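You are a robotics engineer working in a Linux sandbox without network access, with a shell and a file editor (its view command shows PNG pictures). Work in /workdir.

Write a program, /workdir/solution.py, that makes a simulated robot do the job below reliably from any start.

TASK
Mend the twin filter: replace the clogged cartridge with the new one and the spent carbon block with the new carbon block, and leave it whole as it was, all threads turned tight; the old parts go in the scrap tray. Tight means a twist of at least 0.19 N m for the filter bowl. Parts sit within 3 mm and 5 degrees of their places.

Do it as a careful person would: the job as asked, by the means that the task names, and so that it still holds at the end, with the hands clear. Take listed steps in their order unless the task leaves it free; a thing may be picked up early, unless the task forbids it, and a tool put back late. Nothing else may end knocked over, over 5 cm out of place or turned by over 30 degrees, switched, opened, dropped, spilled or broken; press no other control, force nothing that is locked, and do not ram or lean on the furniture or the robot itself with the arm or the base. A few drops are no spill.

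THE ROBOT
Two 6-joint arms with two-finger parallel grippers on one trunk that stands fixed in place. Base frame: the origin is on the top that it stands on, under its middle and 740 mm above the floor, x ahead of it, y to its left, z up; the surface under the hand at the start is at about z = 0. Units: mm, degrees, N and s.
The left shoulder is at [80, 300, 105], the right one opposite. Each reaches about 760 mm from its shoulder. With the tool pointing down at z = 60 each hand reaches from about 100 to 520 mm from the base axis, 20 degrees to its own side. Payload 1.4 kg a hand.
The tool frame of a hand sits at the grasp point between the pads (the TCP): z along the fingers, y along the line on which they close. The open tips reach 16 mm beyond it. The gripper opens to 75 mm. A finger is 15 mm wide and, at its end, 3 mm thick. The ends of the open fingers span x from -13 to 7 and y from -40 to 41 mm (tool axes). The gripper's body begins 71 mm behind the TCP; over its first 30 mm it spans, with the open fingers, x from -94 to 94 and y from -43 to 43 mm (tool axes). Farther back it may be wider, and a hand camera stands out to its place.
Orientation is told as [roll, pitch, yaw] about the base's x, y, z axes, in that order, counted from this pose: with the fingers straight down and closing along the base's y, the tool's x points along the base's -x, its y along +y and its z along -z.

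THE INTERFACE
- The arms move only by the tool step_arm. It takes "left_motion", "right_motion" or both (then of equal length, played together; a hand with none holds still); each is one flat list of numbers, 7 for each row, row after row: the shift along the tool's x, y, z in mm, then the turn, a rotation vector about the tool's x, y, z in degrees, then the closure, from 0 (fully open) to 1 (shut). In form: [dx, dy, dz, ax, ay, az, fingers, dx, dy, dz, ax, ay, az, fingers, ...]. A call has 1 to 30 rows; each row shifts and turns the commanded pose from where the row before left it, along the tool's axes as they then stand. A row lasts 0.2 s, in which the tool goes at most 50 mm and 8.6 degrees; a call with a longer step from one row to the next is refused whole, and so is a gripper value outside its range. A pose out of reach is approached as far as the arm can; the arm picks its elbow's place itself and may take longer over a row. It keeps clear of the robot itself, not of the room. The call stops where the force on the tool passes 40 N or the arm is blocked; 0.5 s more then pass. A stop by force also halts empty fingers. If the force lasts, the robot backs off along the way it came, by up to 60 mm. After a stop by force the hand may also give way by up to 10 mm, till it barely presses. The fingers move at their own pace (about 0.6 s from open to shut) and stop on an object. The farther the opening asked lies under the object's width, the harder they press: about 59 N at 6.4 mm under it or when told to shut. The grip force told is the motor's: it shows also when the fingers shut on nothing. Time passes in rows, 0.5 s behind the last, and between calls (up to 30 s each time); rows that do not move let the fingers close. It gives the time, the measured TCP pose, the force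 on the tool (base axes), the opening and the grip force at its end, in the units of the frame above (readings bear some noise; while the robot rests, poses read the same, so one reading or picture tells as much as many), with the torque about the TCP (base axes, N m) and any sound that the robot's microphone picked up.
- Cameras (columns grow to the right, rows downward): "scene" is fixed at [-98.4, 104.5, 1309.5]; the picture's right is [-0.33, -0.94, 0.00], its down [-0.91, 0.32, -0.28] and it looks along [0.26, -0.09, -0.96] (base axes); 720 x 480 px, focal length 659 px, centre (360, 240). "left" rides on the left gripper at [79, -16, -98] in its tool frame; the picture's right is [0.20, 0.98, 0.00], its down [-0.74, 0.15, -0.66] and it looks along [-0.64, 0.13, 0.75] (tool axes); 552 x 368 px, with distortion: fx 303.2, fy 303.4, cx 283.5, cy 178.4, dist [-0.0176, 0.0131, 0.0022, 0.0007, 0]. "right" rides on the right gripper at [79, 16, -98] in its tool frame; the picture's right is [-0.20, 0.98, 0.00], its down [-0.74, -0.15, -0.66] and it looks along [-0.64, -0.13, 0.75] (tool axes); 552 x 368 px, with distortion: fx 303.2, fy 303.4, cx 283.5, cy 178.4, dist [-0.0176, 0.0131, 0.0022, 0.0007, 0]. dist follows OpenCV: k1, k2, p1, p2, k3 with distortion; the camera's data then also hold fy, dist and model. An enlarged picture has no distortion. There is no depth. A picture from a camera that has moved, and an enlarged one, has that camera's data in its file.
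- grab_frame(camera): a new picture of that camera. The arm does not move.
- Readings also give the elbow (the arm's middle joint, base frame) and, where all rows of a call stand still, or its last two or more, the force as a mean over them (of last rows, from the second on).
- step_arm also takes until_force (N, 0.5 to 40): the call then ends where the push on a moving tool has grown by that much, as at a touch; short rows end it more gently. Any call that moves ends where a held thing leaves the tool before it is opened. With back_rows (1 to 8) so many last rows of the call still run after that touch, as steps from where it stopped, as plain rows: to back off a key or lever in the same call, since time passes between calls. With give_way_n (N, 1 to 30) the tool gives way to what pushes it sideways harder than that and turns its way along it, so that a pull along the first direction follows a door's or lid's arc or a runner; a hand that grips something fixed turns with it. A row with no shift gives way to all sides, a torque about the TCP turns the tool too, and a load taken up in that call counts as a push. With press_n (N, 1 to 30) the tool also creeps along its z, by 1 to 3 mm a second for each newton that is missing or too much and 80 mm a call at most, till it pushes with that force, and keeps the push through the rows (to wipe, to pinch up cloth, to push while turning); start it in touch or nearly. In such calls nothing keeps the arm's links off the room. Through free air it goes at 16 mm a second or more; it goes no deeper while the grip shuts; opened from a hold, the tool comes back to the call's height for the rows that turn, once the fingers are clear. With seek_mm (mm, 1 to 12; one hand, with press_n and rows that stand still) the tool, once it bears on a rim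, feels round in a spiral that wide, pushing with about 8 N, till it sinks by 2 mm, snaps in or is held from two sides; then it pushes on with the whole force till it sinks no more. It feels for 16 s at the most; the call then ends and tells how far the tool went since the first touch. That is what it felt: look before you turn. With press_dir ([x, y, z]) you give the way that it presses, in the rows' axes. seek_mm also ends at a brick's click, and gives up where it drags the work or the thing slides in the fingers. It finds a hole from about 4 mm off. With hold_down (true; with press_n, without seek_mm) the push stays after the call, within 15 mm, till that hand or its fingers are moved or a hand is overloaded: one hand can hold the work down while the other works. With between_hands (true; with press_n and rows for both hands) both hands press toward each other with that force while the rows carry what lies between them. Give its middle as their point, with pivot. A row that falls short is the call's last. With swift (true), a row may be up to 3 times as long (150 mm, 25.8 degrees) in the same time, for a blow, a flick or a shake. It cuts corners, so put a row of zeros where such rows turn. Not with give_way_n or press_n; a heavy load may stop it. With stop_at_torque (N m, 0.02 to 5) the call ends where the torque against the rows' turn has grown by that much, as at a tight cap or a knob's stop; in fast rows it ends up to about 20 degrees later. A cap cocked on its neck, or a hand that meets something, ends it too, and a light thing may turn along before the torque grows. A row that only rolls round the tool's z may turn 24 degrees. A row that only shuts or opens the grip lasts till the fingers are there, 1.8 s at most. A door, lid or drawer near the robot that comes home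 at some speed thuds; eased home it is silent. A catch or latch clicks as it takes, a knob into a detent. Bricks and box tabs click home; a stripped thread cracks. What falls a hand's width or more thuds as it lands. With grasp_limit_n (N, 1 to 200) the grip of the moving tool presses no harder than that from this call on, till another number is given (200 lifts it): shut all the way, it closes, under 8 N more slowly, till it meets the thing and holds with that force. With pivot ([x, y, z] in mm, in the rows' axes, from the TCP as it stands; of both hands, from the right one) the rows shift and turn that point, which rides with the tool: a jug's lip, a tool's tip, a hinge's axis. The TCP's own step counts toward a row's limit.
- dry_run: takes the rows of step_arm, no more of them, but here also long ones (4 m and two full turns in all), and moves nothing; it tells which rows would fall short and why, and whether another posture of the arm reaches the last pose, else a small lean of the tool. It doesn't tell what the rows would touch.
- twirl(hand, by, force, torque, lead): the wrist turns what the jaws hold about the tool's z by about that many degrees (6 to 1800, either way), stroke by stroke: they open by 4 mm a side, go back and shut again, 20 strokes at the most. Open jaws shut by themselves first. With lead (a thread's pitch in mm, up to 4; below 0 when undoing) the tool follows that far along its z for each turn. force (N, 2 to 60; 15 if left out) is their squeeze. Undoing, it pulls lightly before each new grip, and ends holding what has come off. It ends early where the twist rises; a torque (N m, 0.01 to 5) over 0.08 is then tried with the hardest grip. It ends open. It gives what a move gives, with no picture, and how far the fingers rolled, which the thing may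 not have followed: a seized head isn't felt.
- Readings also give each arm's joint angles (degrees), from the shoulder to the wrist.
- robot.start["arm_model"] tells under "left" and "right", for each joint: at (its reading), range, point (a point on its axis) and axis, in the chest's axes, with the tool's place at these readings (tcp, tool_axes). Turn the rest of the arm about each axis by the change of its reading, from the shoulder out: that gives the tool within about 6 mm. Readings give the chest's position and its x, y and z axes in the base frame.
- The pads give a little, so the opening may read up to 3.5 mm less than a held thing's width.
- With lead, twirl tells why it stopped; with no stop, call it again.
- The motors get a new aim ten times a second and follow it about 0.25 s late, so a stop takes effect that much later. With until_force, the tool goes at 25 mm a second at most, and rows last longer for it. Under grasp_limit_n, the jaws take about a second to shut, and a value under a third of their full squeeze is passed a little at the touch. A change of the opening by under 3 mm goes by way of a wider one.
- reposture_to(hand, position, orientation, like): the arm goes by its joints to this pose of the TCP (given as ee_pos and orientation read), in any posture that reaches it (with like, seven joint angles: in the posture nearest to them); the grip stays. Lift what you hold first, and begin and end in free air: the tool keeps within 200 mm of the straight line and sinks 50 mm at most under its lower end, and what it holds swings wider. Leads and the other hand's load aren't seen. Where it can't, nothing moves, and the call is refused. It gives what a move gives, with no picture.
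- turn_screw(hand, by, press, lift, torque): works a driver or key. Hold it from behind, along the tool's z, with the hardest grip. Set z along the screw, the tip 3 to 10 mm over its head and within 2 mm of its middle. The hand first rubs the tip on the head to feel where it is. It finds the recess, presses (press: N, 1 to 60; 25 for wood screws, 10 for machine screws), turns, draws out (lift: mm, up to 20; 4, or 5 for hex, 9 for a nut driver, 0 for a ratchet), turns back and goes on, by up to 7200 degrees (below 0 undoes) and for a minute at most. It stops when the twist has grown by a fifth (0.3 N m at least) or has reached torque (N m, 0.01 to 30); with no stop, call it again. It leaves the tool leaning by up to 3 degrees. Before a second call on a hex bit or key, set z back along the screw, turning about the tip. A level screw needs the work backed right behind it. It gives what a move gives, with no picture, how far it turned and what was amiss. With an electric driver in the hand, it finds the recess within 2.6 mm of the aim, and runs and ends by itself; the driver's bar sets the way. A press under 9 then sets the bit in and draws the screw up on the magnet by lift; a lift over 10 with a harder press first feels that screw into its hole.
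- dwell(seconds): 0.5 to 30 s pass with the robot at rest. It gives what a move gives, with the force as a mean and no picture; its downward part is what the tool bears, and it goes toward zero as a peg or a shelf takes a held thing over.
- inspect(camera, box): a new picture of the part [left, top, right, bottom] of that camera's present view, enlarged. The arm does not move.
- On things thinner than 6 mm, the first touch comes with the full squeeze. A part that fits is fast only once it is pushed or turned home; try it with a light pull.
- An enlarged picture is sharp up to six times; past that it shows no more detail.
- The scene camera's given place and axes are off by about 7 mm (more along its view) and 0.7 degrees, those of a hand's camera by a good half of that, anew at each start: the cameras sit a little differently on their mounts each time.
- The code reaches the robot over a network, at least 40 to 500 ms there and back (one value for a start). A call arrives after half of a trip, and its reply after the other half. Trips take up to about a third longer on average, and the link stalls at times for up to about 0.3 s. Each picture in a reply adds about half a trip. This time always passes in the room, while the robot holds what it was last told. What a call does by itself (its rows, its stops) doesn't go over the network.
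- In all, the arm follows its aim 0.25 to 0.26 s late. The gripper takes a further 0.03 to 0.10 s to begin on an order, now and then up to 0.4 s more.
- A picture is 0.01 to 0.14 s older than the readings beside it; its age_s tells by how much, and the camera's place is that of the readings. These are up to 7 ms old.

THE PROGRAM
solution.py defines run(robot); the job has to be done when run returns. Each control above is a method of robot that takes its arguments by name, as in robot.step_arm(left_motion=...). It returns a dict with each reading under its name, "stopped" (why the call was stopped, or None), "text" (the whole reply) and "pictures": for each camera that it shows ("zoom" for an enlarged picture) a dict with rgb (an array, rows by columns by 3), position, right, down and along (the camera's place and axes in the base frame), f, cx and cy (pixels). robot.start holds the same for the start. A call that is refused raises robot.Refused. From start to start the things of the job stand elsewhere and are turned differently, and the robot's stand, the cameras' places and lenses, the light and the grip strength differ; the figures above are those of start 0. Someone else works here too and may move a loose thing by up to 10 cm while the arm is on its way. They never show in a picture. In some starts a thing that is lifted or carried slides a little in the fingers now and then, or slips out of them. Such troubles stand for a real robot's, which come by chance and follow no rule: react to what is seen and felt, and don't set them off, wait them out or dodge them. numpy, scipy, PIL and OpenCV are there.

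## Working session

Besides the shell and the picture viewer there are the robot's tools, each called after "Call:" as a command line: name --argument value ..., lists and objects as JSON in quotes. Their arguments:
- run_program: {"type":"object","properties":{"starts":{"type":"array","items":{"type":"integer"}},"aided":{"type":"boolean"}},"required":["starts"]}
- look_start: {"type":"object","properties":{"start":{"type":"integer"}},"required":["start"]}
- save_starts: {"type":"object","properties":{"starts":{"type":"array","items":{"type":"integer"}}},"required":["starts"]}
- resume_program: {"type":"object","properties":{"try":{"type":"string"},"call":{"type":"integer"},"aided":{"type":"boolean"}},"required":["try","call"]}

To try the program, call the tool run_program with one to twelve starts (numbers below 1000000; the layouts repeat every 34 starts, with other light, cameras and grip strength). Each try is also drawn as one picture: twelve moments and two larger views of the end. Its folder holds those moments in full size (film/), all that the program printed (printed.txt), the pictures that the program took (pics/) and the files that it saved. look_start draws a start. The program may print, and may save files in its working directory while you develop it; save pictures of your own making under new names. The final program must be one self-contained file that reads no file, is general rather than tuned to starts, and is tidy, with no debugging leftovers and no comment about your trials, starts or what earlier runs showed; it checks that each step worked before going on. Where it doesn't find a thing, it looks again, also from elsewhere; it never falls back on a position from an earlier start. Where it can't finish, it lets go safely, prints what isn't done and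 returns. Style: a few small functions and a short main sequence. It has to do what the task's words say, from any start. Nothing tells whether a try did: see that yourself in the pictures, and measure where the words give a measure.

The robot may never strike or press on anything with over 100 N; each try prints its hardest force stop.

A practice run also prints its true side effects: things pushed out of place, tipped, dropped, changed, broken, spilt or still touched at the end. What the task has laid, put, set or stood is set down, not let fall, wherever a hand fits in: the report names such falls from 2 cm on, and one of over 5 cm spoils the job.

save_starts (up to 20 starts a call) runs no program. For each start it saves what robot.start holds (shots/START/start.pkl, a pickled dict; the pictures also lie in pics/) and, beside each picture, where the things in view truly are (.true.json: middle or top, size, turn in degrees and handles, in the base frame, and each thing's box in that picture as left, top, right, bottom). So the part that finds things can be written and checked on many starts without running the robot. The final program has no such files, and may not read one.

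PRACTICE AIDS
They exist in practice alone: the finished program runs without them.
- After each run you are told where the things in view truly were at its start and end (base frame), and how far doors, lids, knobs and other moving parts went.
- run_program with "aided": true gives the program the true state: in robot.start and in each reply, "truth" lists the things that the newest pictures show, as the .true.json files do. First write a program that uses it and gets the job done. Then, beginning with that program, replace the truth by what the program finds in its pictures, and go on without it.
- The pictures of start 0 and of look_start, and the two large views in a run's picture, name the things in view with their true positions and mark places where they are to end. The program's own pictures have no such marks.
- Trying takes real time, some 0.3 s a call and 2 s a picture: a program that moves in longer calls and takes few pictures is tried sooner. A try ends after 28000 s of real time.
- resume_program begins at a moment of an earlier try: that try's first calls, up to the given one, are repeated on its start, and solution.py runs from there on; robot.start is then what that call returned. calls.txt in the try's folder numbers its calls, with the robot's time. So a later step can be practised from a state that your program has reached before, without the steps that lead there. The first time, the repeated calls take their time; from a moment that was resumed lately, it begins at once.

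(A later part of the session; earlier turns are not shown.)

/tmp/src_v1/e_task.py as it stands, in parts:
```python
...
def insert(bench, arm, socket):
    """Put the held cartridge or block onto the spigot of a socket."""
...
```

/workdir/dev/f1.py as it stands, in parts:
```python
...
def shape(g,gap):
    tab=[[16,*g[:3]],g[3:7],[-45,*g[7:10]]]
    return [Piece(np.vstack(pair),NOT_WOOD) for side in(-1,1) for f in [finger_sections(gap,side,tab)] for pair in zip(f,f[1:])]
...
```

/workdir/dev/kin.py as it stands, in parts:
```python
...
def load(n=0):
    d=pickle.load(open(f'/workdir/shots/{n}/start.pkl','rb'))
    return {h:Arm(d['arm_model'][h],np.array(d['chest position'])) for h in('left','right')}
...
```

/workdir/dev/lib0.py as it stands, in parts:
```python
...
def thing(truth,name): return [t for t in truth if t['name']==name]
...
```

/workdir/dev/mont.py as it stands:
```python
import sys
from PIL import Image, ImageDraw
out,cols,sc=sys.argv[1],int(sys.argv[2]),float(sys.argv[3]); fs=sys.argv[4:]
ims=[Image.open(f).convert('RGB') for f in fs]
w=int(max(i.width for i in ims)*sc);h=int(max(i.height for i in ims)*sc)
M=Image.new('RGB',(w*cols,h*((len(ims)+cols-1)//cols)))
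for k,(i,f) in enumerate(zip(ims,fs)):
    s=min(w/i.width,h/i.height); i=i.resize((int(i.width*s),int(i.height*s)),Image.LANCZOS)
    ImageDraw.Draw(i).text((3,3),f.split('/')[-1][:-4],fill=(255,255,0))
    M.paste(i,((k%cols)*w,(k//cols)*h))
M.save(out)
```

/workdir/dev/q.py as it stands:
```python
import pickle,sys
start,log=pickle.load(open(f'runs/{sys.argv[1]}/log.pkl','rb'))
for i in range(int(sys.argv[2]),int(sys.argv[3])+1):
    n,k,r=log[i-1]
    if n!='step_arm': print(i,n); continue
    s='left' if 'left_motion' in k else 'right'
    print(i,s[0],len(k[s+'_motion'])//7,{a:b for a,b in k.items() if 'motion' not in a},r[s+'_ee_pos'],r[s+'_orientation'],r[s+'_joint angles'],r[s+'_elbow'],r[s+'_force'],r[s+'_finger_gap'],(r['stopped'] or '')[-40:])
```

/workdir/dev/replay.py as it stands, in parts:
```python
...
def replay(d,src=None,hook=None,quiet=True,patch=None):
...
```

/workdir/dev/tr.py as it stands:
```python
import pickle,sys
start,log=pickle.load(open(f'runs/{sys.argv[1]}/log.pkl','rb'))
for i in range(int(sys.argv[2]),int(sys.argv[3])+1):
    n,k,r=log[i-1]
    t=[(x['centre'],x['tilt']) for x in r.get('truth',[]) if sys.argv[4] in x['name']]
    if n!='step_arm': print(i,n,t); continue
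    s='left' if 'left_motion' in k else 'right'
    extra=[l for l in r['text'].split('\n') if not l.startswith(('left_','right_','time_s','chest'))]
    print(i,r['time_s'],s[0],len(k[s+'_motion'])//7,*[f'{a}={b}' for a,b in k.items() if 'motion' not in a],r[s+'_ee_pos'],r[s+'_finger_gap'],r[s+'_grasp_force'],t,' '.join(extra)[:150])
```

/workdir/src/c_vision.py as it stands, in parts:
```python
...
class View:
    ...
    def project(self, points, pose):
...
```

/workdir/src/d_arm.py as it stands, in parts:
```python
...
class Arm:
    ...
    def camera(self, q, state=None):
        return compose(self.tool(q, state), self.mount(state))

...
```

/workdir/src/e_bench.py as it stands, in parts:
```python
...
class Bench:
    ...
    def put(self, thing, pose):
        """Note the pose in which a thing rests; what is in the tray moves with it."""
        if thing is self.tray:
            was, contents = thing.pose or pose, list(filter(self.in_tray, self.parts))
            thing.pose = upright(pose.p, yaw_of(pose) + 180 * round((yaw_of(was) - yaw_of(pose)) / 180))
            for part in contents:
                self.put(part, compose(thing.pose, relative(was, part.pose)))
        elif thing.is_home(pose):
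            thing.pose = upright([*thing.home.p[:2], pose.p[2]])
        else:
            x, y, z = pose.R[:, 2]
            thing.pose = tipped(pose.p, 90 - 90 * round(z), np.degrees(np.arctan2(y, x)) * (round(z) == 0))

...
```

View /workdir/runs/023_start0/film.png

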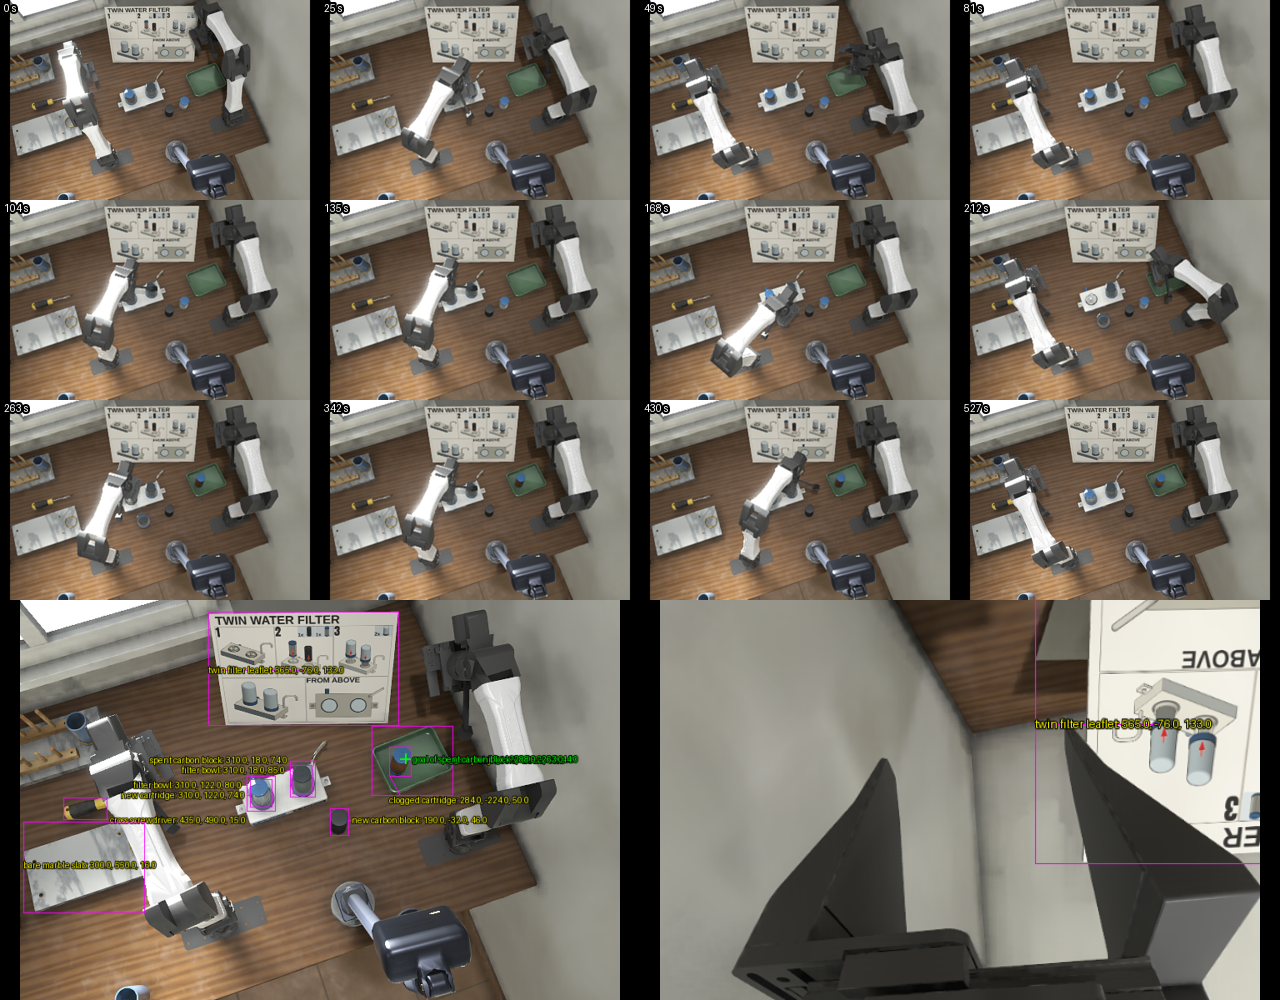

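```bash
cd /workdir && grep -v "learn\|guess\|stroke \| held \|verify" runs/023_start1/notes.txt | sed -n 1,120p | cut -c1-200
```

```text
TRUE new cartridge [132. -13.  46.] -159.0
TRUE new carbon block [-149. -175.   46.] -122.0
TRUE scrap tray [  69. -264.   15.] 72.0
  12    14 filter 0.39 [272.   0.   0.] 0.00
  28    37 left errors [ -0.2   0.8   0.6   4.1   2.3   0.5   0.   27.9 -18.   -2.3   0.2  -1.2  -1.   -2.1   7.5   1.1  -0.2   0.2  -0.6]
  57    73 right errors [ 0.1  1.   0.2  2.1  1.1 -1.1  0.  -6.8 -2.1 -0.8 -0.4 -0.4  1.3  0.2  3.5 -2.   0.1  0.1  0.4]
  57    73 fit scrap tray 5 58.14 84.00 [10.8 -0.9 -2.8] #35
  57    73 fit scrap tray 5 110.85 111.00 [2.5 1.1 1.5] #36
  57    73 fit scrap tray 5 92.00 93.00 [3.2 0.  1.8] #37
  57    73 fit scrap tray 5 34.00 82.00 [ 3.5  5.7 -0.4] #38
  57    73 fit scrap tray 5 44.16 90.09 [ 1.4  7.7 -0.2] #39
  57    73 fit scrap tray 5 54.00 114.41 [ 2.4  6.1 -0.1] #40
  57    73 fit scrap tray 5 35.15 72.41 [17.3  4.4  0.3] #41
  57    73 fit scrap tray 5 45.00 76.00 [10.4  7.  -0.2] #42
  57    73 fit scrap tray 5 54.00 102.84 [11.3  5.8 -0.3] #43
  57    73 SPOT scrap tray 0.85 [  68.7 -265.3   16.5] [0. 0. 1.]
  57    73 fit new cartridge 5 32.92 33.28 [ 2.2  0.9 -0.7] #44
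  57    73 fit new cartridge 5 47.60 49.00 [ 3.1  1.1 -1.1] #45
  57    73 fit new cartridge 5 49.64 52.00 [ 3.6  0.8 -0.9] #46
  57    73 fit new cartridge 5 1.56 14.00 [ 1.1 -0.5  0.1] #47
  57    73 fit new cartridge 5 4.67 14.00 [ 3.1 -0.4  0.4] #48
  57    73 fit new cartridge 5 4.95 9.00 [2.2 0.8 0.2] #49
  57    73 fit new cartridge 5 1.57 13.00 [-0.5  0.9  0.2] #50
  57    73 fit new cartridge 5 0.00 14.00 [ 1.2 -0.9 -0. ] #51
  57    73 fit new cartridge 5 3.57 23.00 [-0.6  2.8  0.1] #52
  57    73 fit new cartridge 5 0.00 8.00 [0. 0. 0.] #53
  57    73 fit new cartridge 5 2.64 20.00 [ 9.4 -8.8  0. ] #54
  57    73 fit new cartridge 5 2.23 27.00 [ 0.7 -1.  -0.1] #55
  57    73 fit new cartridge 5 0.06 12.00 [ 0.2 -0.1 -0. ] #56
  57    73 fit new cartridge 5 0.00 28.97 [-0.  0.  0.] #57
  57    73 fit new cartridge 5 0.00 7.00 [0. 0. 0.] #58
  57    73 fit new cartridge 5 2.86 20.00 [ 7.8 -8.7 -0.1] #59
  57    73 fit new cartridge 5 1.60 19.00 [-4.8  3.4 -0.1] #60
  57    73 SPOT new cartridge 0.84 [132.5 -13.3  45.1] [0. 0. 1.]
  57    73 fit new carbon block 5 45.25 49.00 [-2.2 -3.7  0. ] #61
  57    73 fit new carbon block 5 44.97 58.00 [-0.9 -6.5 -0.1] #62
  57    73 fit new carbon block 5 45.19 54.00 [-2.9 -3.4 -0.9] #63
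  57    73 fit new carbon block 5 5.75 24.56 [-2.7  1.4  0.2] #64
  57    73 fit new carbon block 5 10.91 22.00 [ 3.3  6.2 -0.3] #65
  57    73 fit new carbon block 5 19.50 58.00 [-6.7  1.8  0.3] #66
  57    73 fit new carbon block 5 7.89 24.69 [ 3.5 -1.4  0. ] #67
  57    73 fit new carbon block 5 5.06 22.00 [-8.5 -2.9  0.4] #68
  57    73 fit new carbon block 5 18.21 57.00 [-16.5  -2.8   0.8] #69
  57    73 fit new carbon block 5 13.33 32.00 [ -2.  -14.4   0.1] #70
  57    73 fit new carbon block 5 18.56 44.00 [-8.1 -9.5  1.3] #71
  57    73 fit new carbon block 5 26.01 55.72 [ -2.8 -11.3   0.5] #72
  57    73 fit new carbon block 5 10.58 25.40 [ 0.   1.6 -0. ] #73
  57    73 fit new carbon block 5 9.28 28.00 [ -7.5 -12.6  -0.6] #74
  57    73 fit new carbon block 5 25.83 47.25 [-12.4 -12.   -1.4] #75
  57    73 fit new carbon block 5 3.24 19.00 [ 0.4 -0.4 -0.1] #76
  57    73 fit new carbon block 5 5.24 21.00 [ 1.3 -4.4 -0.3] #77
  57    73 fit new carbon block 5 5.45 32.00 [-0.1 -0.2 -0.1] #78
  57    73 SPOT new carbon block 0.75 [-148.4 -175.2   46. ] [0. 0. 1.]
  57    73 strokes left 14.00 [-100.    0.  100.]
  64    90 squeeze 55.10 56.30 [-0.9, 1.1, 0.0]
  68   104 squeeze 54.80 55.80 [-1.3, 0.5, -0.9]
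  72   119 squeeze 54.80 55.90 [1.1, -0.8, 0.6]
  76   134 squeeze 54.80 55.40 [-1.8, 0.2, 0.5]
  78   142 pull 15.41 [0.2, 0.8, -1.2] |fbo 1,51,51 y-12 t0 |cca 0,52,28 y-90 t0
  80   147 stop sediment bowl 18.00 [-123.3   52.7   -0. ] [0. 0. 1.] -76.02
  91   159 stage 20 [ 0.2  0.1 20.7] |fbo -123,53,21 y-135 t0
  92   161 left stopped  the force on the tool changed by as much as was asked [-0.7, 1.4, -1.6] [-0.03, -0.01, 0.02]
  92   161 lowered [ 0.4  1.  -0.1] [-0.7, 1.4, -1.6] |fbo -123,54,0 y-135 t0
  96   165 fit sediment bowl 4 111.23 134.00 [ 0.3 -0.2  0.2] #82
  96   165 fit sediment bowl 14 111.06 134.00 [ 0.3 -0.2  0.2] #83
  96   165 PLAN clogged cartridge right 14 28 18.00 30.87 0
 103   182 squeeze 40.70 55.60 [0.1, -0.7, 0.8]
 104   183 stop clogged cartridge 17.99 [  81.4 -227.4    4. ] [0. 0. 1.] 18.63
 113   194 fit scrap tray 4 90.10 100.00 [1.5 0.  0.2] #87
 113   194 fit scrap tray 14 89.37 100.00 [ 1.7 -0.   0.2] #88
 117   199 stage 20 [ 0.6 -1.  20. ] |cca 80,-228,23 y-135 t1
 118   201 lowered [2.1 0.4 1.1] [-2.0, -0.3, 1.8] |cca 81,-226,4 y-135 t1
 122   205 fit clogged cartridge 4 70.01 72.00 [-0.9  1.1 -0.4] #89
 122   205 fit clogged cartridge 14 69.33 72.00 [-1.   1.1 -0.3] #90
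 122   205 end clogged cartridge True 0.63 1.00 0.92
 122   205 PLAN new cartridge left 14 28 18.00 30.49 0
 128   214 fit new cartridge 4 71.47 73.00 [ 0.8 -1.8  1.4] #91
 128   214 fit new cartridge 14 71.47 73.00 [ 0.8 -1.8  1.4] #92
 128   214 end new cartridge True 0.63 1.00 0.90
 131   219 fit new cartridge 4 84.67 101.00 [-1.1  0.8 -0.2] #93
 131   219 fit new cartridge 14 84.49 101.00 [-1.   0.8 -0.2] #94
 131   219 end new cartridge True 0.47 1.00 0.88
 134   222 squeeze 40.70 56.40 [0.6, 0.0, 1.6]
 135   224 stop new cartridge 17.99 [ 0. 52. 28.] [0. 0. 1.] -51.78
 141   230 DROP new cartridge [  2.5  51.5 175.8]
 142   234 SETBACK the new cartridge slipped out of the fingers
 166   264 fit scrap tray 5 26.39 40.72 [ 1.5 -0.8  0. ] #97
 166   264 fit scrap tray 5 82.39 85.78 [-1.6  0.   0. ] #98
 166   264 fit scrap tray 5 92.00 93.00 [-1.3 -1.  -0. ] #99
 166   264 fit sediment bowl 5 31.15 59.75 [-1.8  0.5 -0.6] #100
 166   264 fit sediment bowl 5 48.42 73.00 [-1.   0.8  0.3] #101
 166   264 fit sediment bowl 5 55.02 69.00 [-0.3  0.1  0.7] #102
 166   264 fit clogged cartridge 5 13.00 13.00 [-2.7  0.2 -0. ] #103
 166   264 fit clogged cartridge 5 31.00 31.00 [-1.9 -1.  -0.5] #104
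 166   264 fit clogged cartridge 5 25.96 26.66 [-1.8 -1.8 -0.6] #105
 166   264 fit new carbon block 5 23.65 26.00 [-0.9  0.3 -0.1] #106
 166   264 fit new carbon block 5 47.63 49.00 [-0.2  0.1 -0.1] #107
 166   264 fit new cartridge 5 0.00 37.00 [ 0. -0. -0.] #108
 166   264 fit new cartridge 5 2.00 39.00 [ 5.6 -9.  -0. ] #109
 166   264 fit new cartridge 5 0.00 44.00 [-0. -0.  0.] #110
 166   264 fit new cartridge 5 0.00 8.00 [-0.  0. -0.] #111
 166   264 fit new cartridge 5 4.93 38.00 [-0.7 -0.6 -0.1] #112
 166   264 fit new cartridge 5 3.92 6.23 [ 1.3 -1.3  0.1] #113
 166   264 fit new cartridge 5 18.00 19.00 [-1.   0.3 -0.1] #114
 166   264 fit new cartridge 5 29.00 30.00 [-1.5 -1.9 -0.5] #115
 166   264 fit new cartridge 5 4.00 8.84 [ 2.9 -0.3  0.2] #116
 166   264 fit new cartridge 5 5.96 23.00 [-0.2 -1.3 -0.1] #117
 166   264 fit new cartridge 5 2.82 28.00 [ 0.1 -2.  -0.1] #118
 166   264 fit new cartridge 5 0.00 0.00 [ 0.  0. -0.] #119
 166   264 fit new cartridge 5 2.64 10.00 [-4.4  3.7 -0. ] #120
 166   264 SPOT new cartridge 0.68 [  93.4 -156.9   20.5] [-0.9  0.4  0. ]
 166   264 PLAN new cartridge right -76 68 -7.18 -31.22 2
 170   278 fit new cartridge 4 23.06 24.00 [-0.6 -1.9  0.4] #121
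 170   278 fit new cartridge 14 22.38 23.00 [-0.4 -1.9  0.2] #122
 173   283 fit new cartridge 4 60.72 86.00 [-0.  -2.5  0.2] #123
 173   283 fit new cartridge 14 61.92 86.00 [-0.  -2.5  0.1] #124
 173   283 end new cartridge True 0.36 0.00 nan
 176   291 squeeze 44.00 55.70 [0.2, 0.2, 2.3]
 177   292 stop new cartridge 15.87 [  93.  -434.5   21. ] [-1.  0.  0.] -180.00
 180   303 SLID 27.19 33.59 [  5.4   1.3  -0.2   0.  -23.   -0.1] |nca 101,-152,164 y-38 t122
```

View /workdir/runs/023_start1/film.png

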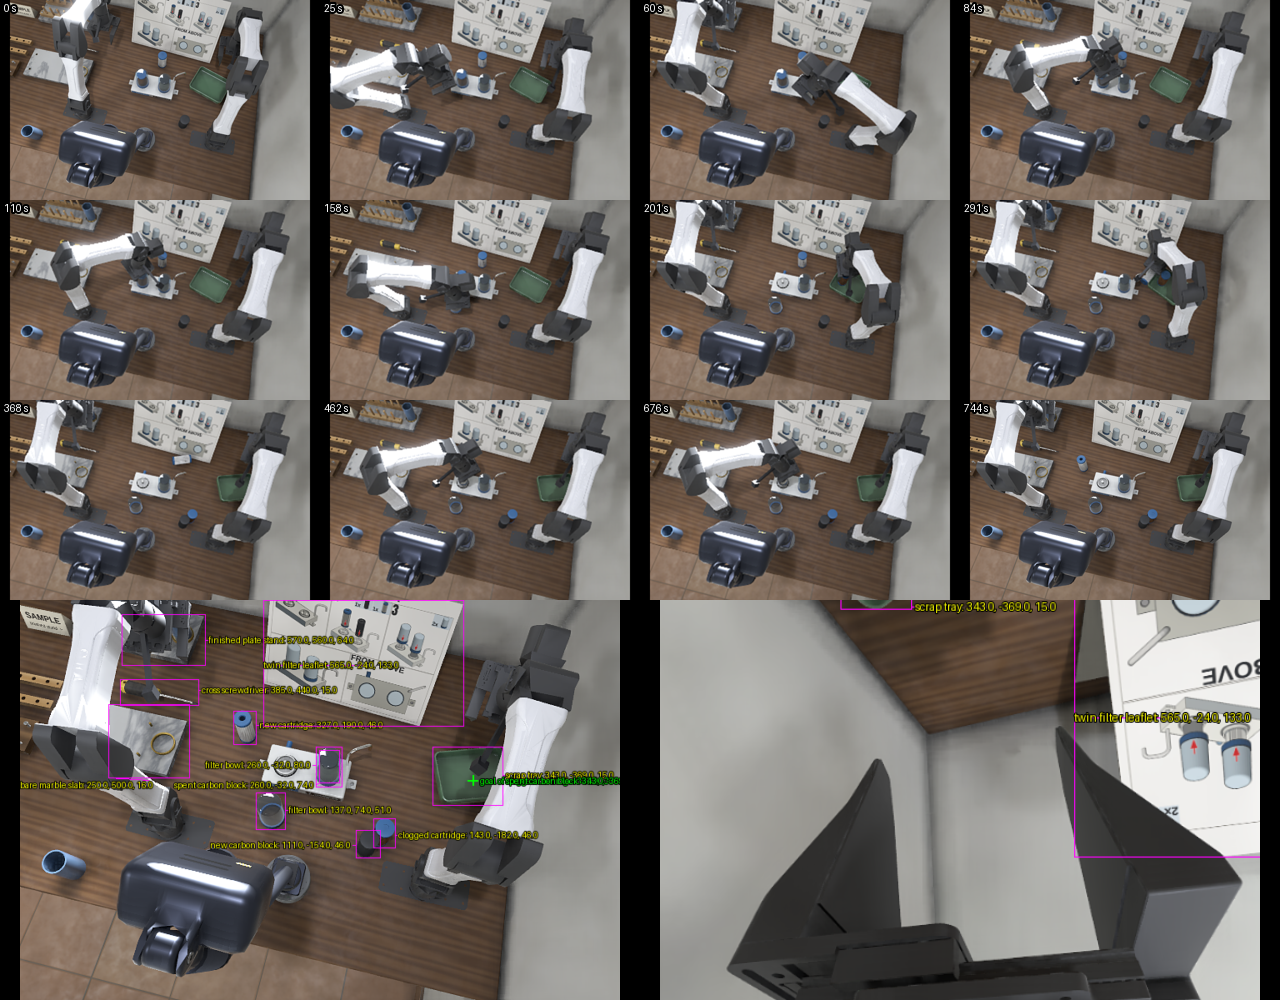

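```bash
cd /workdir && awk '$1>=177 && $1<=276' runs/023_start1/notes.txt | grep -v "learn\|guess\|stroke \|verify\| 5 [0-9. ]*\[" | cut -c1-190; python dev/tr.py 023_start1 177 200 "new cart" | cut -c1-200
```

```text
 177   292 stop new cartridge 15.87 [  93.  -434.5   21. ] [-1.  0.  0.] -180.00
 180   303 held new cartridge 8.00 82.00 [-0.6 -0.1  0.5 -0.   0.   0. ] #125
 180   303 SLID 27.19 33.59 [  5.4   1.3  -0.2   0.  -23.   -0.1] |nca 101,-152,164 y-38 t122
 183   308 held new cartridge 12.00 81.53 [-0.7 -0.   0.5 -0.   0.   0. ] #126
 184   310 right stopped  the force on the tool passed its limit at 45 N (the reading [-0.9, -0.1, -1.1] [0.07, 0.07, 0.02]
 184   310 SETBACK the right arm was stopped in row 8 (right hand): the force on the tool passed its limit at 45 N (the readings are from after the stop); the commanded pose is now the measu
 185   312 PLAN new cartridge left 14 28 18.00 33.94 0
 193   325 squeeze 0.00 42.00 [0.1, 0.2, 0.0]
 194   327 SETBACK the fingers missed the new cartridge
 218   357 SPOT scrap tray 0.78 [  84.7 -391.7   16.5] [0. 0. 1.]
 218   357 SPOT new cartridge 0.73 [ 171.3 -104.6   19.9] [-0.4  0.9  0. ]
 218   357 PLAN new cartridge left -52 22 15.94 -3.12 1
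 223   374 fit new cartridge 4 61.06 62.94 [-2.  -2.8  1.7] #156
 223   374 fit new cartridge 14 60.00 62.81 [-1.7 -2.8  1.7] #157
 223   374 end new cartridge True 0.74 0.00 0.64
 226   378 fit new cartridge 4 65.90 81.00 [ 2.6 -0.8  0.5] #158
 226   378 fit new cartridge 14 62.00 80.00 [ 3.1 -0.8  0.4] #159
 226   378 end new cartridge True 0.93 1.00 0.72
 230   383 squeeze 40.00 55.60 [-0.6, -0.3, -0.4]
 231   385 stop new cartridge 10.85 [ 68.  169.6   0. ] [0. 0. 1.] 65.88
 234   393 held new cartridge 82.88 98.00 [ 1.1  0.4  1.7 -0.2 -0.1  0.2] #160
 237   399 held new cartridge 77.25 96.00 [ 0.1 -0.1  0.2 -0.1  0.   0.1] #161
 240   402 held new cartridge 87.81 96.00 [ 0.  -0.1 -0.  -0.1 -0.1  0.1] #162
 242   405 stage 20 [-0.1  0.1 20.7] |nca 70,169,19 y111 t178
 243   407 lowered [-0.5 -1.   1.2] [0.3, 0.7, 4.2] |nca 70,168,0 y111 t179
 247   411 fit new cartridge 4 66.00 67.00 [ 2.  -0.3  0.6] #163
 247   411 fit new cartridge 14 64.00 65.00 [ 2.2 -0.2  0.7] #164
 247   411 end new cartridge True 0.92 1.00 0.29
 247   411 PLAN new cartridge left 14 28 18.00 34.38 0
 252   420 fit new cartridge 4 72.00 72.00 [ 3.3 -2.  -1.6] #165
 252   420 fit new cartridge 14 72.00 72.00 [ 3.4 -2.  -1.8] #166
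 252   420 end new cartridge True 0.64 1.00 0.27
 255   425 fit new cartridge 4 76.26 94.88 [-0.8  0.5 -0.1] #167
 255   425 fit new cartridge 14 75.92 94.84 [-0.8  0.6 -0.1] #168
 255   425 end new cartridge True 0.46 1.00 0.39
 257   428 squeeze 39.60 55.80 [0.3, 0.3, 0.9]
 258   429 stop new cartridge 17.99 [ 0. 52. 28.] [0. 0. 1.] -51.78
 261   432 held new cartridge 69.15 101.00 [ 0.1  0.1  0.2 -0.1 -0.3 -0. ] #169
 264   435 held new cartridge 65.73 100.00 [-0.   0.1  0.1  0.  -0.   0. ] #170
 267   439 held new cartridge 68.89 101.00 [ 0.1 -0.2  0.1 -0.  -0.1 -0. ] #171
 269   441 stage 26 [-0.6 -0.4 26.1] |nca -2,52,54 y85 t179
 270   443 left stopped  the force on the tool changed by as much as was asked [-0.4, 0.8, -1.3] [-0.01, 0.02, -0.04]
 270   443 lowered [-1.4  0.9 20.1] [-0.4, 0.8, -1.3] |nca -3,53,48 y85 t180
 271   445 left stopped  the force on the tool changed by as much as was asked [-0.1, 0.3, 1.8] [0.03, 0.03, 0.0]
 271   445 lowered [-2.9  3.2 19.5] [-0.1, 0.3, 1.8] |nca -4,55,48 y85 t179
 272   462 SOUGHT [-0.3 -5.  19.1] ight_elbow: [42.9, -298.1, 366.0]
 275   464 held new cartridge 67.11 101.00 [-0.1  0.2  0.1  0.   0.1  0. ] #172
 275   464 SETBACK the new cartridge does not go onto its socket
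 276   467 stop new cartridge 17.98 [ 0. 52. 28.] [0. 0. 1.] -51.78
177 292.0 r 3 [376.4, -142.1, 49.3] 44.0 55.7 [([355.0, -133.0, 45.0], 89)] right joints allow a turn about the tool's z of: [60.0, -180.0]
178 302.5 r 7 [378.4, -142.7, 230.8] 44.0 55.6 [([361.0, -132.0, 210.0], 122)] right joints allow a turn about the tool's z of: [60.0, -180.0] heard: thud
179 303.4 r 1 [378.1, -142.1, 230.9] 44.0 56.5 [([361.0, -132.0, 210.0], 122)] right joints allow a turn about the tool's z of: [60.0, -180.0]
180 grab_frame [([361.0, -132.0, 210.0], 122)]
181 306.6 r 9 [326.6, -326.5, 249.4] 44.8 56.3 [([304.0, -313.0, 231.0], 122)] right joints allow a turn about the tool's z of: [150.0, -100.0]
182 307.5 r 1 [326.5, -327.0, 249.1] 44.8 56.0 [([304.0, -314.0, 231.0], 123)] right joints allow a turn about the tool's z of: [150.0, -100.0]
183 grab_frame [([304.0, -314.0, 231.0], 123)]
184 310.5 r 8 [337.4, -313.1, 123.6] 44.8 0.2 [([333.0, -211.0, 33.0], 82)] right joints allow a turn about the tool's z of: [150.0, -100.0] heard: thud stops so far: 1, the hardest at 45 N stopped in
185 312.3 r 5 [329.2, -345.4, 172.8] 0.0 41.9 [([426.0, -85.0, 21.0], 90)] right joints allow a turn about the tool's z of: [150.0, -90.0] stops so far: 1, the hardest at 45 N
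186 313.8 r 3 [333.2, -352.1, 233.4] 0.0 41.1 [([430.0, -84.0, 20.0], 90)] right joints allow a turn about the tool's z of: [150.0, -90.0] stops so far: 1, the hardest at 45 N
187 315.1 r 3 [351.1, -334.7, 251.5] 0.0 42.2 [([430.0, -84.0, 20.0], 90)] right joints allow a turn about the tool's z of: [120.0, -120.0] stops so far: 1, the hardest at 45 N
188 317.6 l 9 [232.6, 83.1, 246.1] 60.7 0.0 [([430.0, -84.0, 20.0], 90)] left joints allow a turn about the tool's z of: [120.0, -130.0] stops so far: 1, the hardest at 45 N
189 319.0 l 3 [233.7, 79.0, 153.4] 60.7 0.1 [([430.0, -84.0, 20.0], 90)] left joints allow a turn about the tool's z of: [120.0, -120.0] stops so far: 1, the hardest at 45 N
190 322.1 l 5 until_force=12 [247.2, 58.6, 101.4] 60.7 0.1 [([430.0, -84.0, 20.0], 90)] left joints allow a turn about the tool's z of: [120.0, -120.0] stops so far: 1, the hardest at 45 N
191 323.0 l 1 [248.4, 57.8, 97.0] 60.7 0.0 [([430.0, -84.0, 20.0], 90)] left joints allow a turn about the tool's z of: [120.0, -120.0] stops so far: 1, the hardest at 45 N
192 323.9 l 1 [248.8, 58.7, 96.7] 60.7 0.0 [([430.0, -84.0, 20.0], 90)] left joints allow a turn about the tool's z of: [120.0, -120.0] stops so far: 1, the hardest at 45 N
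193 325.2 l 1 grasp_limit_n=200 [248.8, 59.3, 95.9] 0.0 42.0 [([430.0, -84.0, 20.0], 90)] left joints allow a turn about the tool's z of: [120.0, -120.0] stops so far: 1, the hardest at 45 N
194 326.6 l 1 grasp_limit_n=200 [248.8, 59.3, 95.9] 59.6 0.0 [([430.0, -84.0, 20.0], 90)] left joints allow a turn about the tool's z of: [120.0, -120.0] stops so far: 1, the hardest at 45 N
195 328.3 l 5 [232.4, 79.4, 150.2] 59.6 0.2 [([430.0, -84.0, 20.0], 90)] left joints allow a turn about the tool's z of: [120.0, -120.0] stops so far: 1, the hardest at 45 N
196 329.8 l 4 [231.7, 82.7, 244.5] 59.6 0.1 [([430.0, -84.0, 20.0], 90)] left joints allow a turn about the tool's z of: [120.0, -130.0] stops so far: 1, the hardest at 45 N
197 334.7 l 21 [303.5, 225.9, 289.6] 59.6 0.2 [([430.0, -84.0, 20.0], 90)] left joints allow a turn about the tool's z of: [240.0, -10.0] stops so far: 1, the hardest at 45 N
198 335.6 l 1 [303.5, 226.4, 289.4] 59.6 0.0 [([430.0, -84.0, 20.0], 90)] left joints allow a turn about the tool's z of: [240.0, -10.0] stops so far: 1, the hardest at 45 N
199 grab_frame [([430.0, -84.0, 20.0], 90)]
200 337.3 l 3 [254.9, 134.5, 291.1] 59.6 0.0 [([430.0, -84.0, 20.0], 90)] left joints allow a turn about the tool's z of: [240.0, -10.0] stops so far: 1, the hardest at 45 N
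```

```bash
cd /workdir && awk '($1>=137 && $1<=215) || ($1>=393 && $1<=426)' runs/023_start2/notes.txt | grep -v "learn\|guess\|stroke \|verify\| 5 [0-9. ]*\[" | cut -c1-170; grep "scrap tray 5" runs/023_start2/notes.txt | awk '$1==189' | cut -c1-100;  python dev/q.py 023_start2 156 166 | cut -c1-220
```

```text
 137   209 SPOT clogged cartridge 0.74 [ 224.9 -189.7   19.9] [-1.  -0.2  0. ]
 137   209 PLAN clogged cartridge right -62 22 17.02 -0.50 0
 141   218 fit clogged cartridge 4 74.20 79.12 [ 1.3 -1.3  2.2] #92
 141   218 fit clogged cartridge 14 73.24 79.16 [ 1.3 -1.2  2.1] #93
 141   218 end clogged cartridge True 0.66 1.00 0.31
 144   221 fit clogged cartridge 4 93.21 107.02 [-1.   1.1  0.6] #94
 144   221 fit clogged cartridge 14 94.10 108.95 [-1.   1.   0.6] #95
 144   221 end clogged cartridge True 0.85 1.00 0.32
 148   226 squeeze 40.90 53.70 [-0.9, -0.5, -0.7]
 149   227 stop clogged cartridge -5.53 [  28.6 -377.8    4. ] [0. 0. 1.] 95.55
 152   231 held clogged cartridge 77.24 107.00 [ 0.  -0.2 -0.4  0.   0.4 -0. ] #96
 155   236 held clogged cartridge 90.76 104.00 [ 0.1  0.1 -0.2  0.1 -0.1 -0.1] #97
 158   239 held clogged cartridge 96.20 106.00 [-0.5  0.1  0.1  0.1  0.3 -0.1] #98
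 158   239 fit scrap tray 4 38.26 41.43 [-5.5 -0.1  0.3] #99
 158   239 fit scrap tray 14 39.26 41.72 [-5.7 -0.   0.1] #100
 162   244 stage 20 [ 0.5  0.2 18.9] |cca 32,-374,21 y59 t179
 163   245 right stopped  the force on the tool changed by as much as was asked [-0.6, 0.1, 0.2] [-0.02, 0.01, 0.01]
 163   245 lowered [ 0.6 -0.8 15.5] [-0.6, 0.1, 0.2] |cca 32,-374,18 y58 t179
 164   246 right stopped  the force on the tool changed by as much as was asked [-0.4, 0.4, -0.4] [-0.05, -0.04, 0.02]
 164   246 lowered [ 1.  -1.6 15.8] [-0.4, 0.4, -0.4] |cca 32,-374,18 y59 t179
 164   246 SETBACK something is under the clogged cartridge
 180   270 held clogged cartridge 92.83 105.00 [-0.   0.1 -0.1  0.   0.  -0. ] #101
 183   273 held clogged cartridge 97.34 106.00 [ 0.3  0.1  0.1  0.  -0.2 -0. ] #102
 186   276 held clogged cartridge 91.54 107.00 [ 0.6  0.2  0.1  0.1 -0.3 -0.1] #103
 189   279 held clogged cartridge 90.94 108.00 [ 0.2  0.1 -0.1  0.  -0.1 -0.1] #104
 189   279 SPOT scrap tray 0.64 [  20.7 -343.1   16.2] [0. 0. 1.]
 189   279 stop clogged cartridge -4.54 [  29.8 -382.     4. ] [0. 0. 1.] 94.60
 191   282 held clogged cartridge 89.76 107.00 [ 0.1  0.1 -0.   0.  -0.1 -0.1] #116
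 194   290 held clogged cartridge 98.40 107.00 [-0.7  0.  -0.3  0.   0.4 -0. ] #117
 197   293 held clogged cartridge 95.33 104.00 [ 0.3  0.1  0.4  0.  -0.1 -0. ] #118
 197   293 fit scrap tray 4 39.56 40.10 [-6.2  3.9 -0. ] #119
 197   293 fit scrap tray 14 36.71 39.77 [-6.3  4.1  0.1] #120
 197   293 SETBACK the scrap tray is not as it seemed
 198   295 REACH
 198   295 stop clogged cartridge -4.69 [  24.  -378.1    4. ] [0. 0. 1.] 95.18
 201   299 held clogged cartridge 85.38 107.00 [ 0.3  0.1 -0.1  0.  -0.2 -0. ] #121
 204   302 held clogged cartridge 89.53 106.00 [-0.3 -0.  -0.1 -0.   0.1 -0. ] #122
 207   305 held clogged cartridge 95.95 105.00 [ 0.1  0.   0.3  0.  -0.  -0. ] #123
 207   305 fit scrap tray 4 29.74 29.96 [-0.2 -0.6  0.1] #124
 207   305 fit scrap tray 14 29.72 29.99 [-0.3 -0.6  0.1] #125
 210   308 stage 20 [-0.1 -0.  20.1] |cca 27,-374,22 y58 t179
 211   310 lowered [ 0.7 -2.4  2. ] [0.2, 0.9, 2.2] |cca 29,-375,4 y59 t179
 215   313 fit clogged cartridge 4 65.67 69.00 [ 5.4  3.2 -0.4] #126
 215   313 fit clogged cartridge 14 64.95 69.00 [ 5.4  3.2 -0.3] #127
 215   313 end clogged cartridge True 0.89 1.00 0.35
 215   313 PLAN new cartridge right 18 29 16.12 28.60 0
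 393   618 SPOT spent carbon block 0.74 [  0.  -52.   73.9] [0. 0. 1.]
 393   618 PLAN spent carbon block right 14 28 15.20 27.16 0
 397   631 squeeze 40.30 53.80 [-0.7, -1.0, 0.4]
 398   632 stop spent carbon block 15.33 [   4.9 -301.     4. ] [0. 0. 1.] -34.03
 401   637 held spent carbon block 89.29 107.00 [ 1.1  0.8  0.9  0.7 -0.5  0.2] #164
 404   642 held spent carbon block 88.64 106.00 [ 0.1  0.  -0.1  0.1 -0.   0. ] #165
 407   645 held spent carbon block 89.73 106.00 [ 0.  -0.1 -0.  -0.1  0.  -0. ] #166
 407   645 fit scrap tray 4 75.48 112.00 [10.1 -0.7 -0.7] #167
 407   645 fit scrap tray 14 75.88 111.28 [10.  -0.2 -0.6] #168
 407   645 SETBACK the scrap tray is not as it seemed
 408   647 stop spent carbon block 15.33 [  16.6 -301.3    4. ] [0. 0. 1.] -34.44
 411   651 held spent carbon block 90.81 106.00 [-0.1 -0.   0.   0.  -0.   0. ] #169
 414   653 held spent carbon block 90.91 106.00 [ 0.  0.  0.  0. -0.  0.] #170
 417   656 held spent carbon block 91.00 106.00 [-0.  -0.1  0.  -0.1  0.  -0. ] #171
 417   656 fit scrap tray 4 81.54 105.31 [-0.1  0.9  0.2] #172
 417   656 fit scrap tray 14 83.36 105.25 [-0.1  0.8  0.2] #173
 421   660 stage 20 [-1.   0.5 18.5] |sbl 16,-298,22 y128 t1
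 422   662 right stopped  the force on the tool changed by as much as was asked [0.7, -0.1, 0.4] [-0.01, -0.01, 0.02]
 422   662 lowered [0.6 0.5 1.2] [0.7, -0.1, 0.4] |sbl 18,-297,4 y128 t1
 426   666 fit spent carbon block 4 75.09 78.00 [ 0.9  0.5 -0.6] #174
 426   666 fit spent carbon block 14 77.07 79.00 [ 0.9  0.5 -0.6] #175
 426   666 end spent carbon block True 0.60 1.00 0.90
 426   666 PLAN new carbon block left 14 28 14.81 24.35 0
 189   279 fit scrap tray 5 11.82 14.09 [6.  1.9 0.1] #113
 189   279 fit scrap tray 5 9.00 7.99 [ 5.6  1.3 -0.1] #114
 189   279 fit scrap tray 5 49.52 67.59 [ 7.1 -4.1  0.6] #115
156 r 5 {} [288.1, -352.0, 107.0] [-9.0, 60.3, 87.1] [28.4, 12.2, 0.0, 128.0, 72.1, 144.5, -47.0] [127.1, -263.9, 363.0] [1.1, 0.7, -1.4] 40.9 
157 r 1 {} [288.2, -352.1, 107.1] [-8.9, 60.3, 87.2] [28.3, 12.2, 0.0, 128.0, 72.1, 144.5, -47.0] [127.1, -263.9, 363.0] [0.1, -0.2, 0.0] 40.9 
158 grab_frame
159 r 2 {'until_force': 10} [286.7, -352.1, 88.5] [-8.5, 60.0, 88.1] [28.6, 14.2, 0.0, 130.5, 67.0, 144.4, -47.8] [133.8, -258.8, 361.0] [0.1, -0.6, -0.1] 40.9 
160 r 1 {} [286.5, -353.2, 88.4] [-7.5, 60.2, 88.9] [28.3, 14.5, 0.0, 130.5, 67.2, 144.5, -48.0] [135.9, -259.1, 361.1] [-0.7, -0.3, 0.2] 40.9 
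161 r 1 {} [286.4, -353.3, 88.1] [-7.2, 60.3, 89.1] [28.3, 14.6, 0.0, 130.5, 67.2, 144.4, -48.0] [135.9, -259.1, 361.1] [-1.0, -0.4, 0.0] 40.9 
162 r 1 {} [287.0, -352.5, 88.3] [-8.5, 60.2, 87.7] [28.4, 14.8, 0.0, 130.1, 67.4, 144.4, -47.3] [137.0, -258.9, 359.9] [-0.3, -1.2, -0.3] 40.9 
163 r 5 {'until_force': 7} [287.3, -352.6, 84.5] [-8.6, 60.7, 87.6] [28.4, 15.9, 0.0, 130.3, 66.8, 144.8, -46.8] [140.9, -255.9, 359.1] [-0.6, 0.1, 0.2] 40.9 row's line, as far along as the tool got
164 r 4 {'until_force': 12} [287.4, -352.7, 84.8] [-9.6, 60.9, 87.1] [28.5, 15.6, 0.0, 130.8, 66.3, 145.3, -46.8] [140.1, -256.9, 358.9] [-0.4, 0.4, -0.4] 40.9 row's line, as far along as the tool got
165 r 5 {} [287.3, -329.9, 132.8] [-6.3, 59.7, 89.6] [32.8, 12.1, 0.0, 121.5, 83.3, 141.2, -42.4] [123.1, -259.0, 363.0] [0.4, -1.3, -2.2] 40.9 
166 r 5 {} [360.6, -341.9, 234.2] [-62.5, 49.8, 41.3] [25.2, 11.0, 0.0, 102.7, 83.6, 161.8, -35.0] [123.9, -269.9, 364.0] [-2.1, -1.1, -0.9] 40.9 
```

```bash
cd /workdir && python dev/mont.py t.png 2 1 runs/023_start1/v157.jpg runs/023_start1/v159.jpg runs/023_start1/v164.jpg runs/023_start1/v124.jpg
```

```text
(no output)
```

View /workdir/t.png

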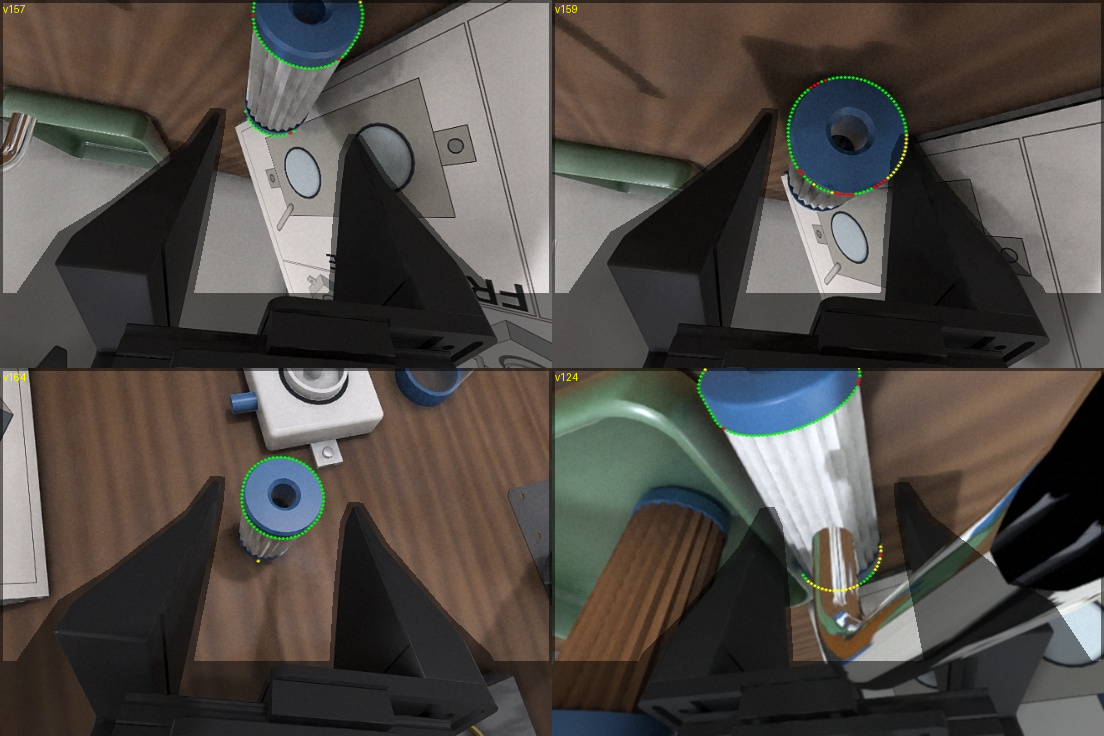

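```bash
cd /workdir && cat dev/replay.py; cat dev/mkexp.py dev/resume_head.py; cat dev/plant2.py; nproc
```

```text
"""replay.py RUN_DIR [own]: replays a logged try with that try's own solution.py (or the present one)."""
import pickle,sys,os,io,contextlib
class Done(BaseException): pass
class Replay:
    class Refused(Exception): pass
    def __init__(s,start,log,hook=None): s.start=start; s.log=log; s.i=0; s.hook=hook
    def __getattr__(s,name):
        def f(**k):
            if s.i>=len(s.log): raise Done
            n,kk,r=s.log[s.i]
            if n!=name: print('DIVERGED at',s.i+1,n,name); raise Done
            s.i+=1
            if s.hook: s.hook(s.i,n,kk,r)
            return r
        return f
def replay(d,src=None,hook=None,quiet=True,patch=None):
    start,log=pickle.load(open(d+'/log.pkl','rb'))
    os.makedirs('/tmp/rp',exist_ok=True); cwd=os.getcwd(); src=os.path.abspath(src or d+'/solution.py'); os.chdir('/tmp/rp')
    G={'__name__':'sol'}; exec(compile(open(src or d+'/solution.py').read(),'sol','exec'),G)
    init=G['Bench'].__init__
    def i2(self,robot): G['BENCH']=self; init(self,robot)
    G['Bench'].__init__=i2
    if patch: patch(G)
    G['_S']['loud']=not quiet
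    out=sys.stdout
    def h(*a):
        with contextlib.redirect_stdout(out): hook(G,*a)
    try:
        with contextlib.redirect_stdout(io.StringIO() if quiet else out): G['run'](Replay(start,log,h if hook else None))
    except Done: pass
    os.chdir(cwd); return G,start,log
if __name__=='__main__': replay(sys.argv[1],'/workdir/solution.py' if len(sys.argv)>2 else None,quiet=False)
"""mkexp.py RUN N exp.py: solution.py = that run's program replayed to call N, then experiment(bench)."""
import sys
d,n,f=sys.argv[1:4]
s=open(f'/workdir/runs/{d}/solution.py').read()+open('/workdir/dev/resume_head.py').read()+open(f).read()+f'''
class Cut(BaseException): pass
_init=Bench.__init__
def _i(self,robot): _S['bench']=self; _init(self,robot)
Bench.__init__=_i
class CutOnce(Resumed):
    cut=False
    def __getattr__(s,name):
        if s.i=={n} and not s.cut: s.cut=True; raise Cut
        return Resumed.__getattr__(s,name)
_run2=run
def run(robot):
    try: _run2(CutOnce(robot,'{d}',{n}))
    except Cut: pass
    _S['mute']=False
    try: experiment(_S['bench'])
    except Exception: traceback.print_exc(file=__import__('sys').stdout)
    r=_S['robot']; pickle.dump((r.start,r.log),open('log.pkl','wb'))
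'''
open('/workdir/solution.py','w').write(s)


class Resumed:
    def __init__(s, robot, d, n):
        s.r = robot; s.start, s.log = pickle.load(open('/workdir/runs/%s/log.pkl' % d, 'rb')); s.n = n; s.i = 0; s.Refused = robot.Refused
    def __getattr__(s, name):
        def f(**k):
            s.i += 1
            if s.i <= s.n:
                assert s.log[s.i - 1][0] == name, ('diverged', s.i)
                _S['mute'] = s.i < s.n
                return s.log[s.i - 1][2]
            return getattr(s.r, name)(**k)
        return f
import sys; sys.path.insert(0,'/workdir/dev')
from plant import *
def trial(n):
    rng=np.random.default_rng(n); k=rng.choice([k for k in range(34) if k!=15]); b,O=make(k); t0=time.process_time()
    side=rng.integers(2); bowl,old,new=b.bowls[side],b.old[side],b.new[side]
    if side: b.new[0].pose=b.new[0].home; b.old[0].pose=tray_goal(b,b.old[0])
    bowl.pose=None; bowl.pose=park_goal(b,bowl); what=rng.integers(3); thing=[bowl,old,new][what]
    if what!=1: old.pose=tray_goal(b,old)
    if what==0: new.pose=new.home
    thing.pose=None
    for _ in range(1000):
        p=np.array([rng.uniform(-280,150),rng.uniform(-330,260),0]); ang=90 if rng.random()<.85 else 180
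        thing.pose=resting(thing.kind,p,ang,rng.uniform(0,360)*(ang==90))
        P=np.array([thing.along(s) for s in np.linspace(0,1,7)]); r=thing.kind.radius
        posts=np.array([q for o in b.others(thing) for q in o.posts()]+b.right.feet())
        if beyond(P,50,100).min()>r and b.beyond_tray(P).min()>r and (apart(P[:,None],posts)-posts[:,2]).min()>r and (p+O)[0]>40: break
    s='%d L%d %s base%s rel%s ang%d yaw%d gapbase %d: '%(n,k,thing.name,(p+O)[:2],p[:2],ang,np.degrees(np.arctan2(*thing.pose.R[1::-1,2])),beyond(P,50,100).min()-r)
    try: s+=move(b,thing,tray_goal(b,old) if what==1 else thing.home)
    except Trouble as e: s+='TROUBLE %s'%e
    return s+' cpu %d'%(time.process_time()-t0)
if __name__=='__main__':
    from multiprocessing import Pool
    print('\n'.join(Pool().map(trial,range(int(sys.argv[1]),int(sys.argv[2])),1)))
2
```

```bash
cd /workdir && cat > dev/bore.py <<'E'
import sys; sys.path.insert(0,'/workdir/dev')
from replay import *
import numpy as np, cv2, pickle
def one(d):
    out=[]
    def patch(G):
        orig=G['Bench'].swap_ends; G['_draw']=lambda v: v.rgb
        def se(self,view,thing):
            if thing.kind.radius<25:
                eye=G['relative'](thing.pose,view.camera()); top=eye.p[2]>0; h=top*92; cam=G['relative'](eye,G['ORIGIN'])
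                g=np.mgrid[-22:22.1:.5,-22:22.1:.5].transpose(1,2,0); P=np.dstack([g,np.full(g.shape[:2],h)])
                uv=view.project(P,cam)
                out.append((d,len(G['_S']['robot'].log),thing.name,abs(G['unit'](eye.p-h*G['Z'])[2]),G['sample'](view.colour,uv),G['sample'](view.free,uv)))
            return orig(self,view,thing)
        G['Bench'].swap_ends=se
    replay('runs/'+d,patch=patch)
    return out
if __name__=='__main__':
    from multiprocessing import Pool
    r=sum(Pool(2).map(one,sys.argv[1:],1),[]); pickle.dump(r,open('/tmp/bore.pkl','wb')); print(len(r))
E
time python dev/bore.py 023_start0 023_start1 023_start2 023_start4 2>&1 | tail -5; ls runs | tail -14
```

```text
sol:877: RuntimeWarning: invalid value encountered in scalar divide
37
019_start12
020_start12
021_start10
021_start38
021_start7
021_start9
022_start0
022_start1
022_start2
022_start3
023_start0
023_start1
023_start2
023_start4
real	1m44.239s
user	2m57.954s
sys	0m1.723s
```

```bash
cd /workdir && cp /tmp/bore.pkl /tmp/bore1.pkl && python dev/bore.py 021_start10 021_start38 021_start7 021_start9 2>&1 | tail -2; cat > dev/bore2.py <<'E'
import pickle,numpy as np,cv2
r=pickle.load(open('/tmp/bore1.pkl','rb'))+pickle.load(open('/tmp/bore.pkl','rb'))
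g=np.mgrid[-22:22.1:.5,-22:22.1:.5]; R=np.hypot(*g); tiles=[]
for d,n,name,facing,im,free in r:
    if free[R<5].min()<1 or facing<.4: continue
    face=np.median(im[(R>12)&(R<14)],0)
    old=np.median(im[(R>2.5)&(R<3.5)])/np.median(im[(R>12)&(R<14)])
    new=np.abs(np.log(im[R<5]/face)).mean()
    t=cv2.resize((255*(np.clip(im,0,255)/255)**.6).astype('u1'),(110,110)); t=np.ascontiguousarray(t)
    cv2.putText(t,'%.2f %.2f'%(old,new),(1,12),0,.45,(255,255,0),1); cv2.putText(t,'%.2f %s'%(facing,name[:3]),(1,106),0,.4,(255,0,0),1); tiles.append(t)
while len(tiles)%11: tiles.append(tiles[0]*0)
cv2.imwrite('t.png',np.vstack([np.hstack(tiles[i:i+11]) for i in range(0,len(tiles),11)])[...,::-1])
E
python dev/bore2.py
```

```text
    raise self._value
AttributeError: type object 'Bench' has no attribute 'swap_ends'
```

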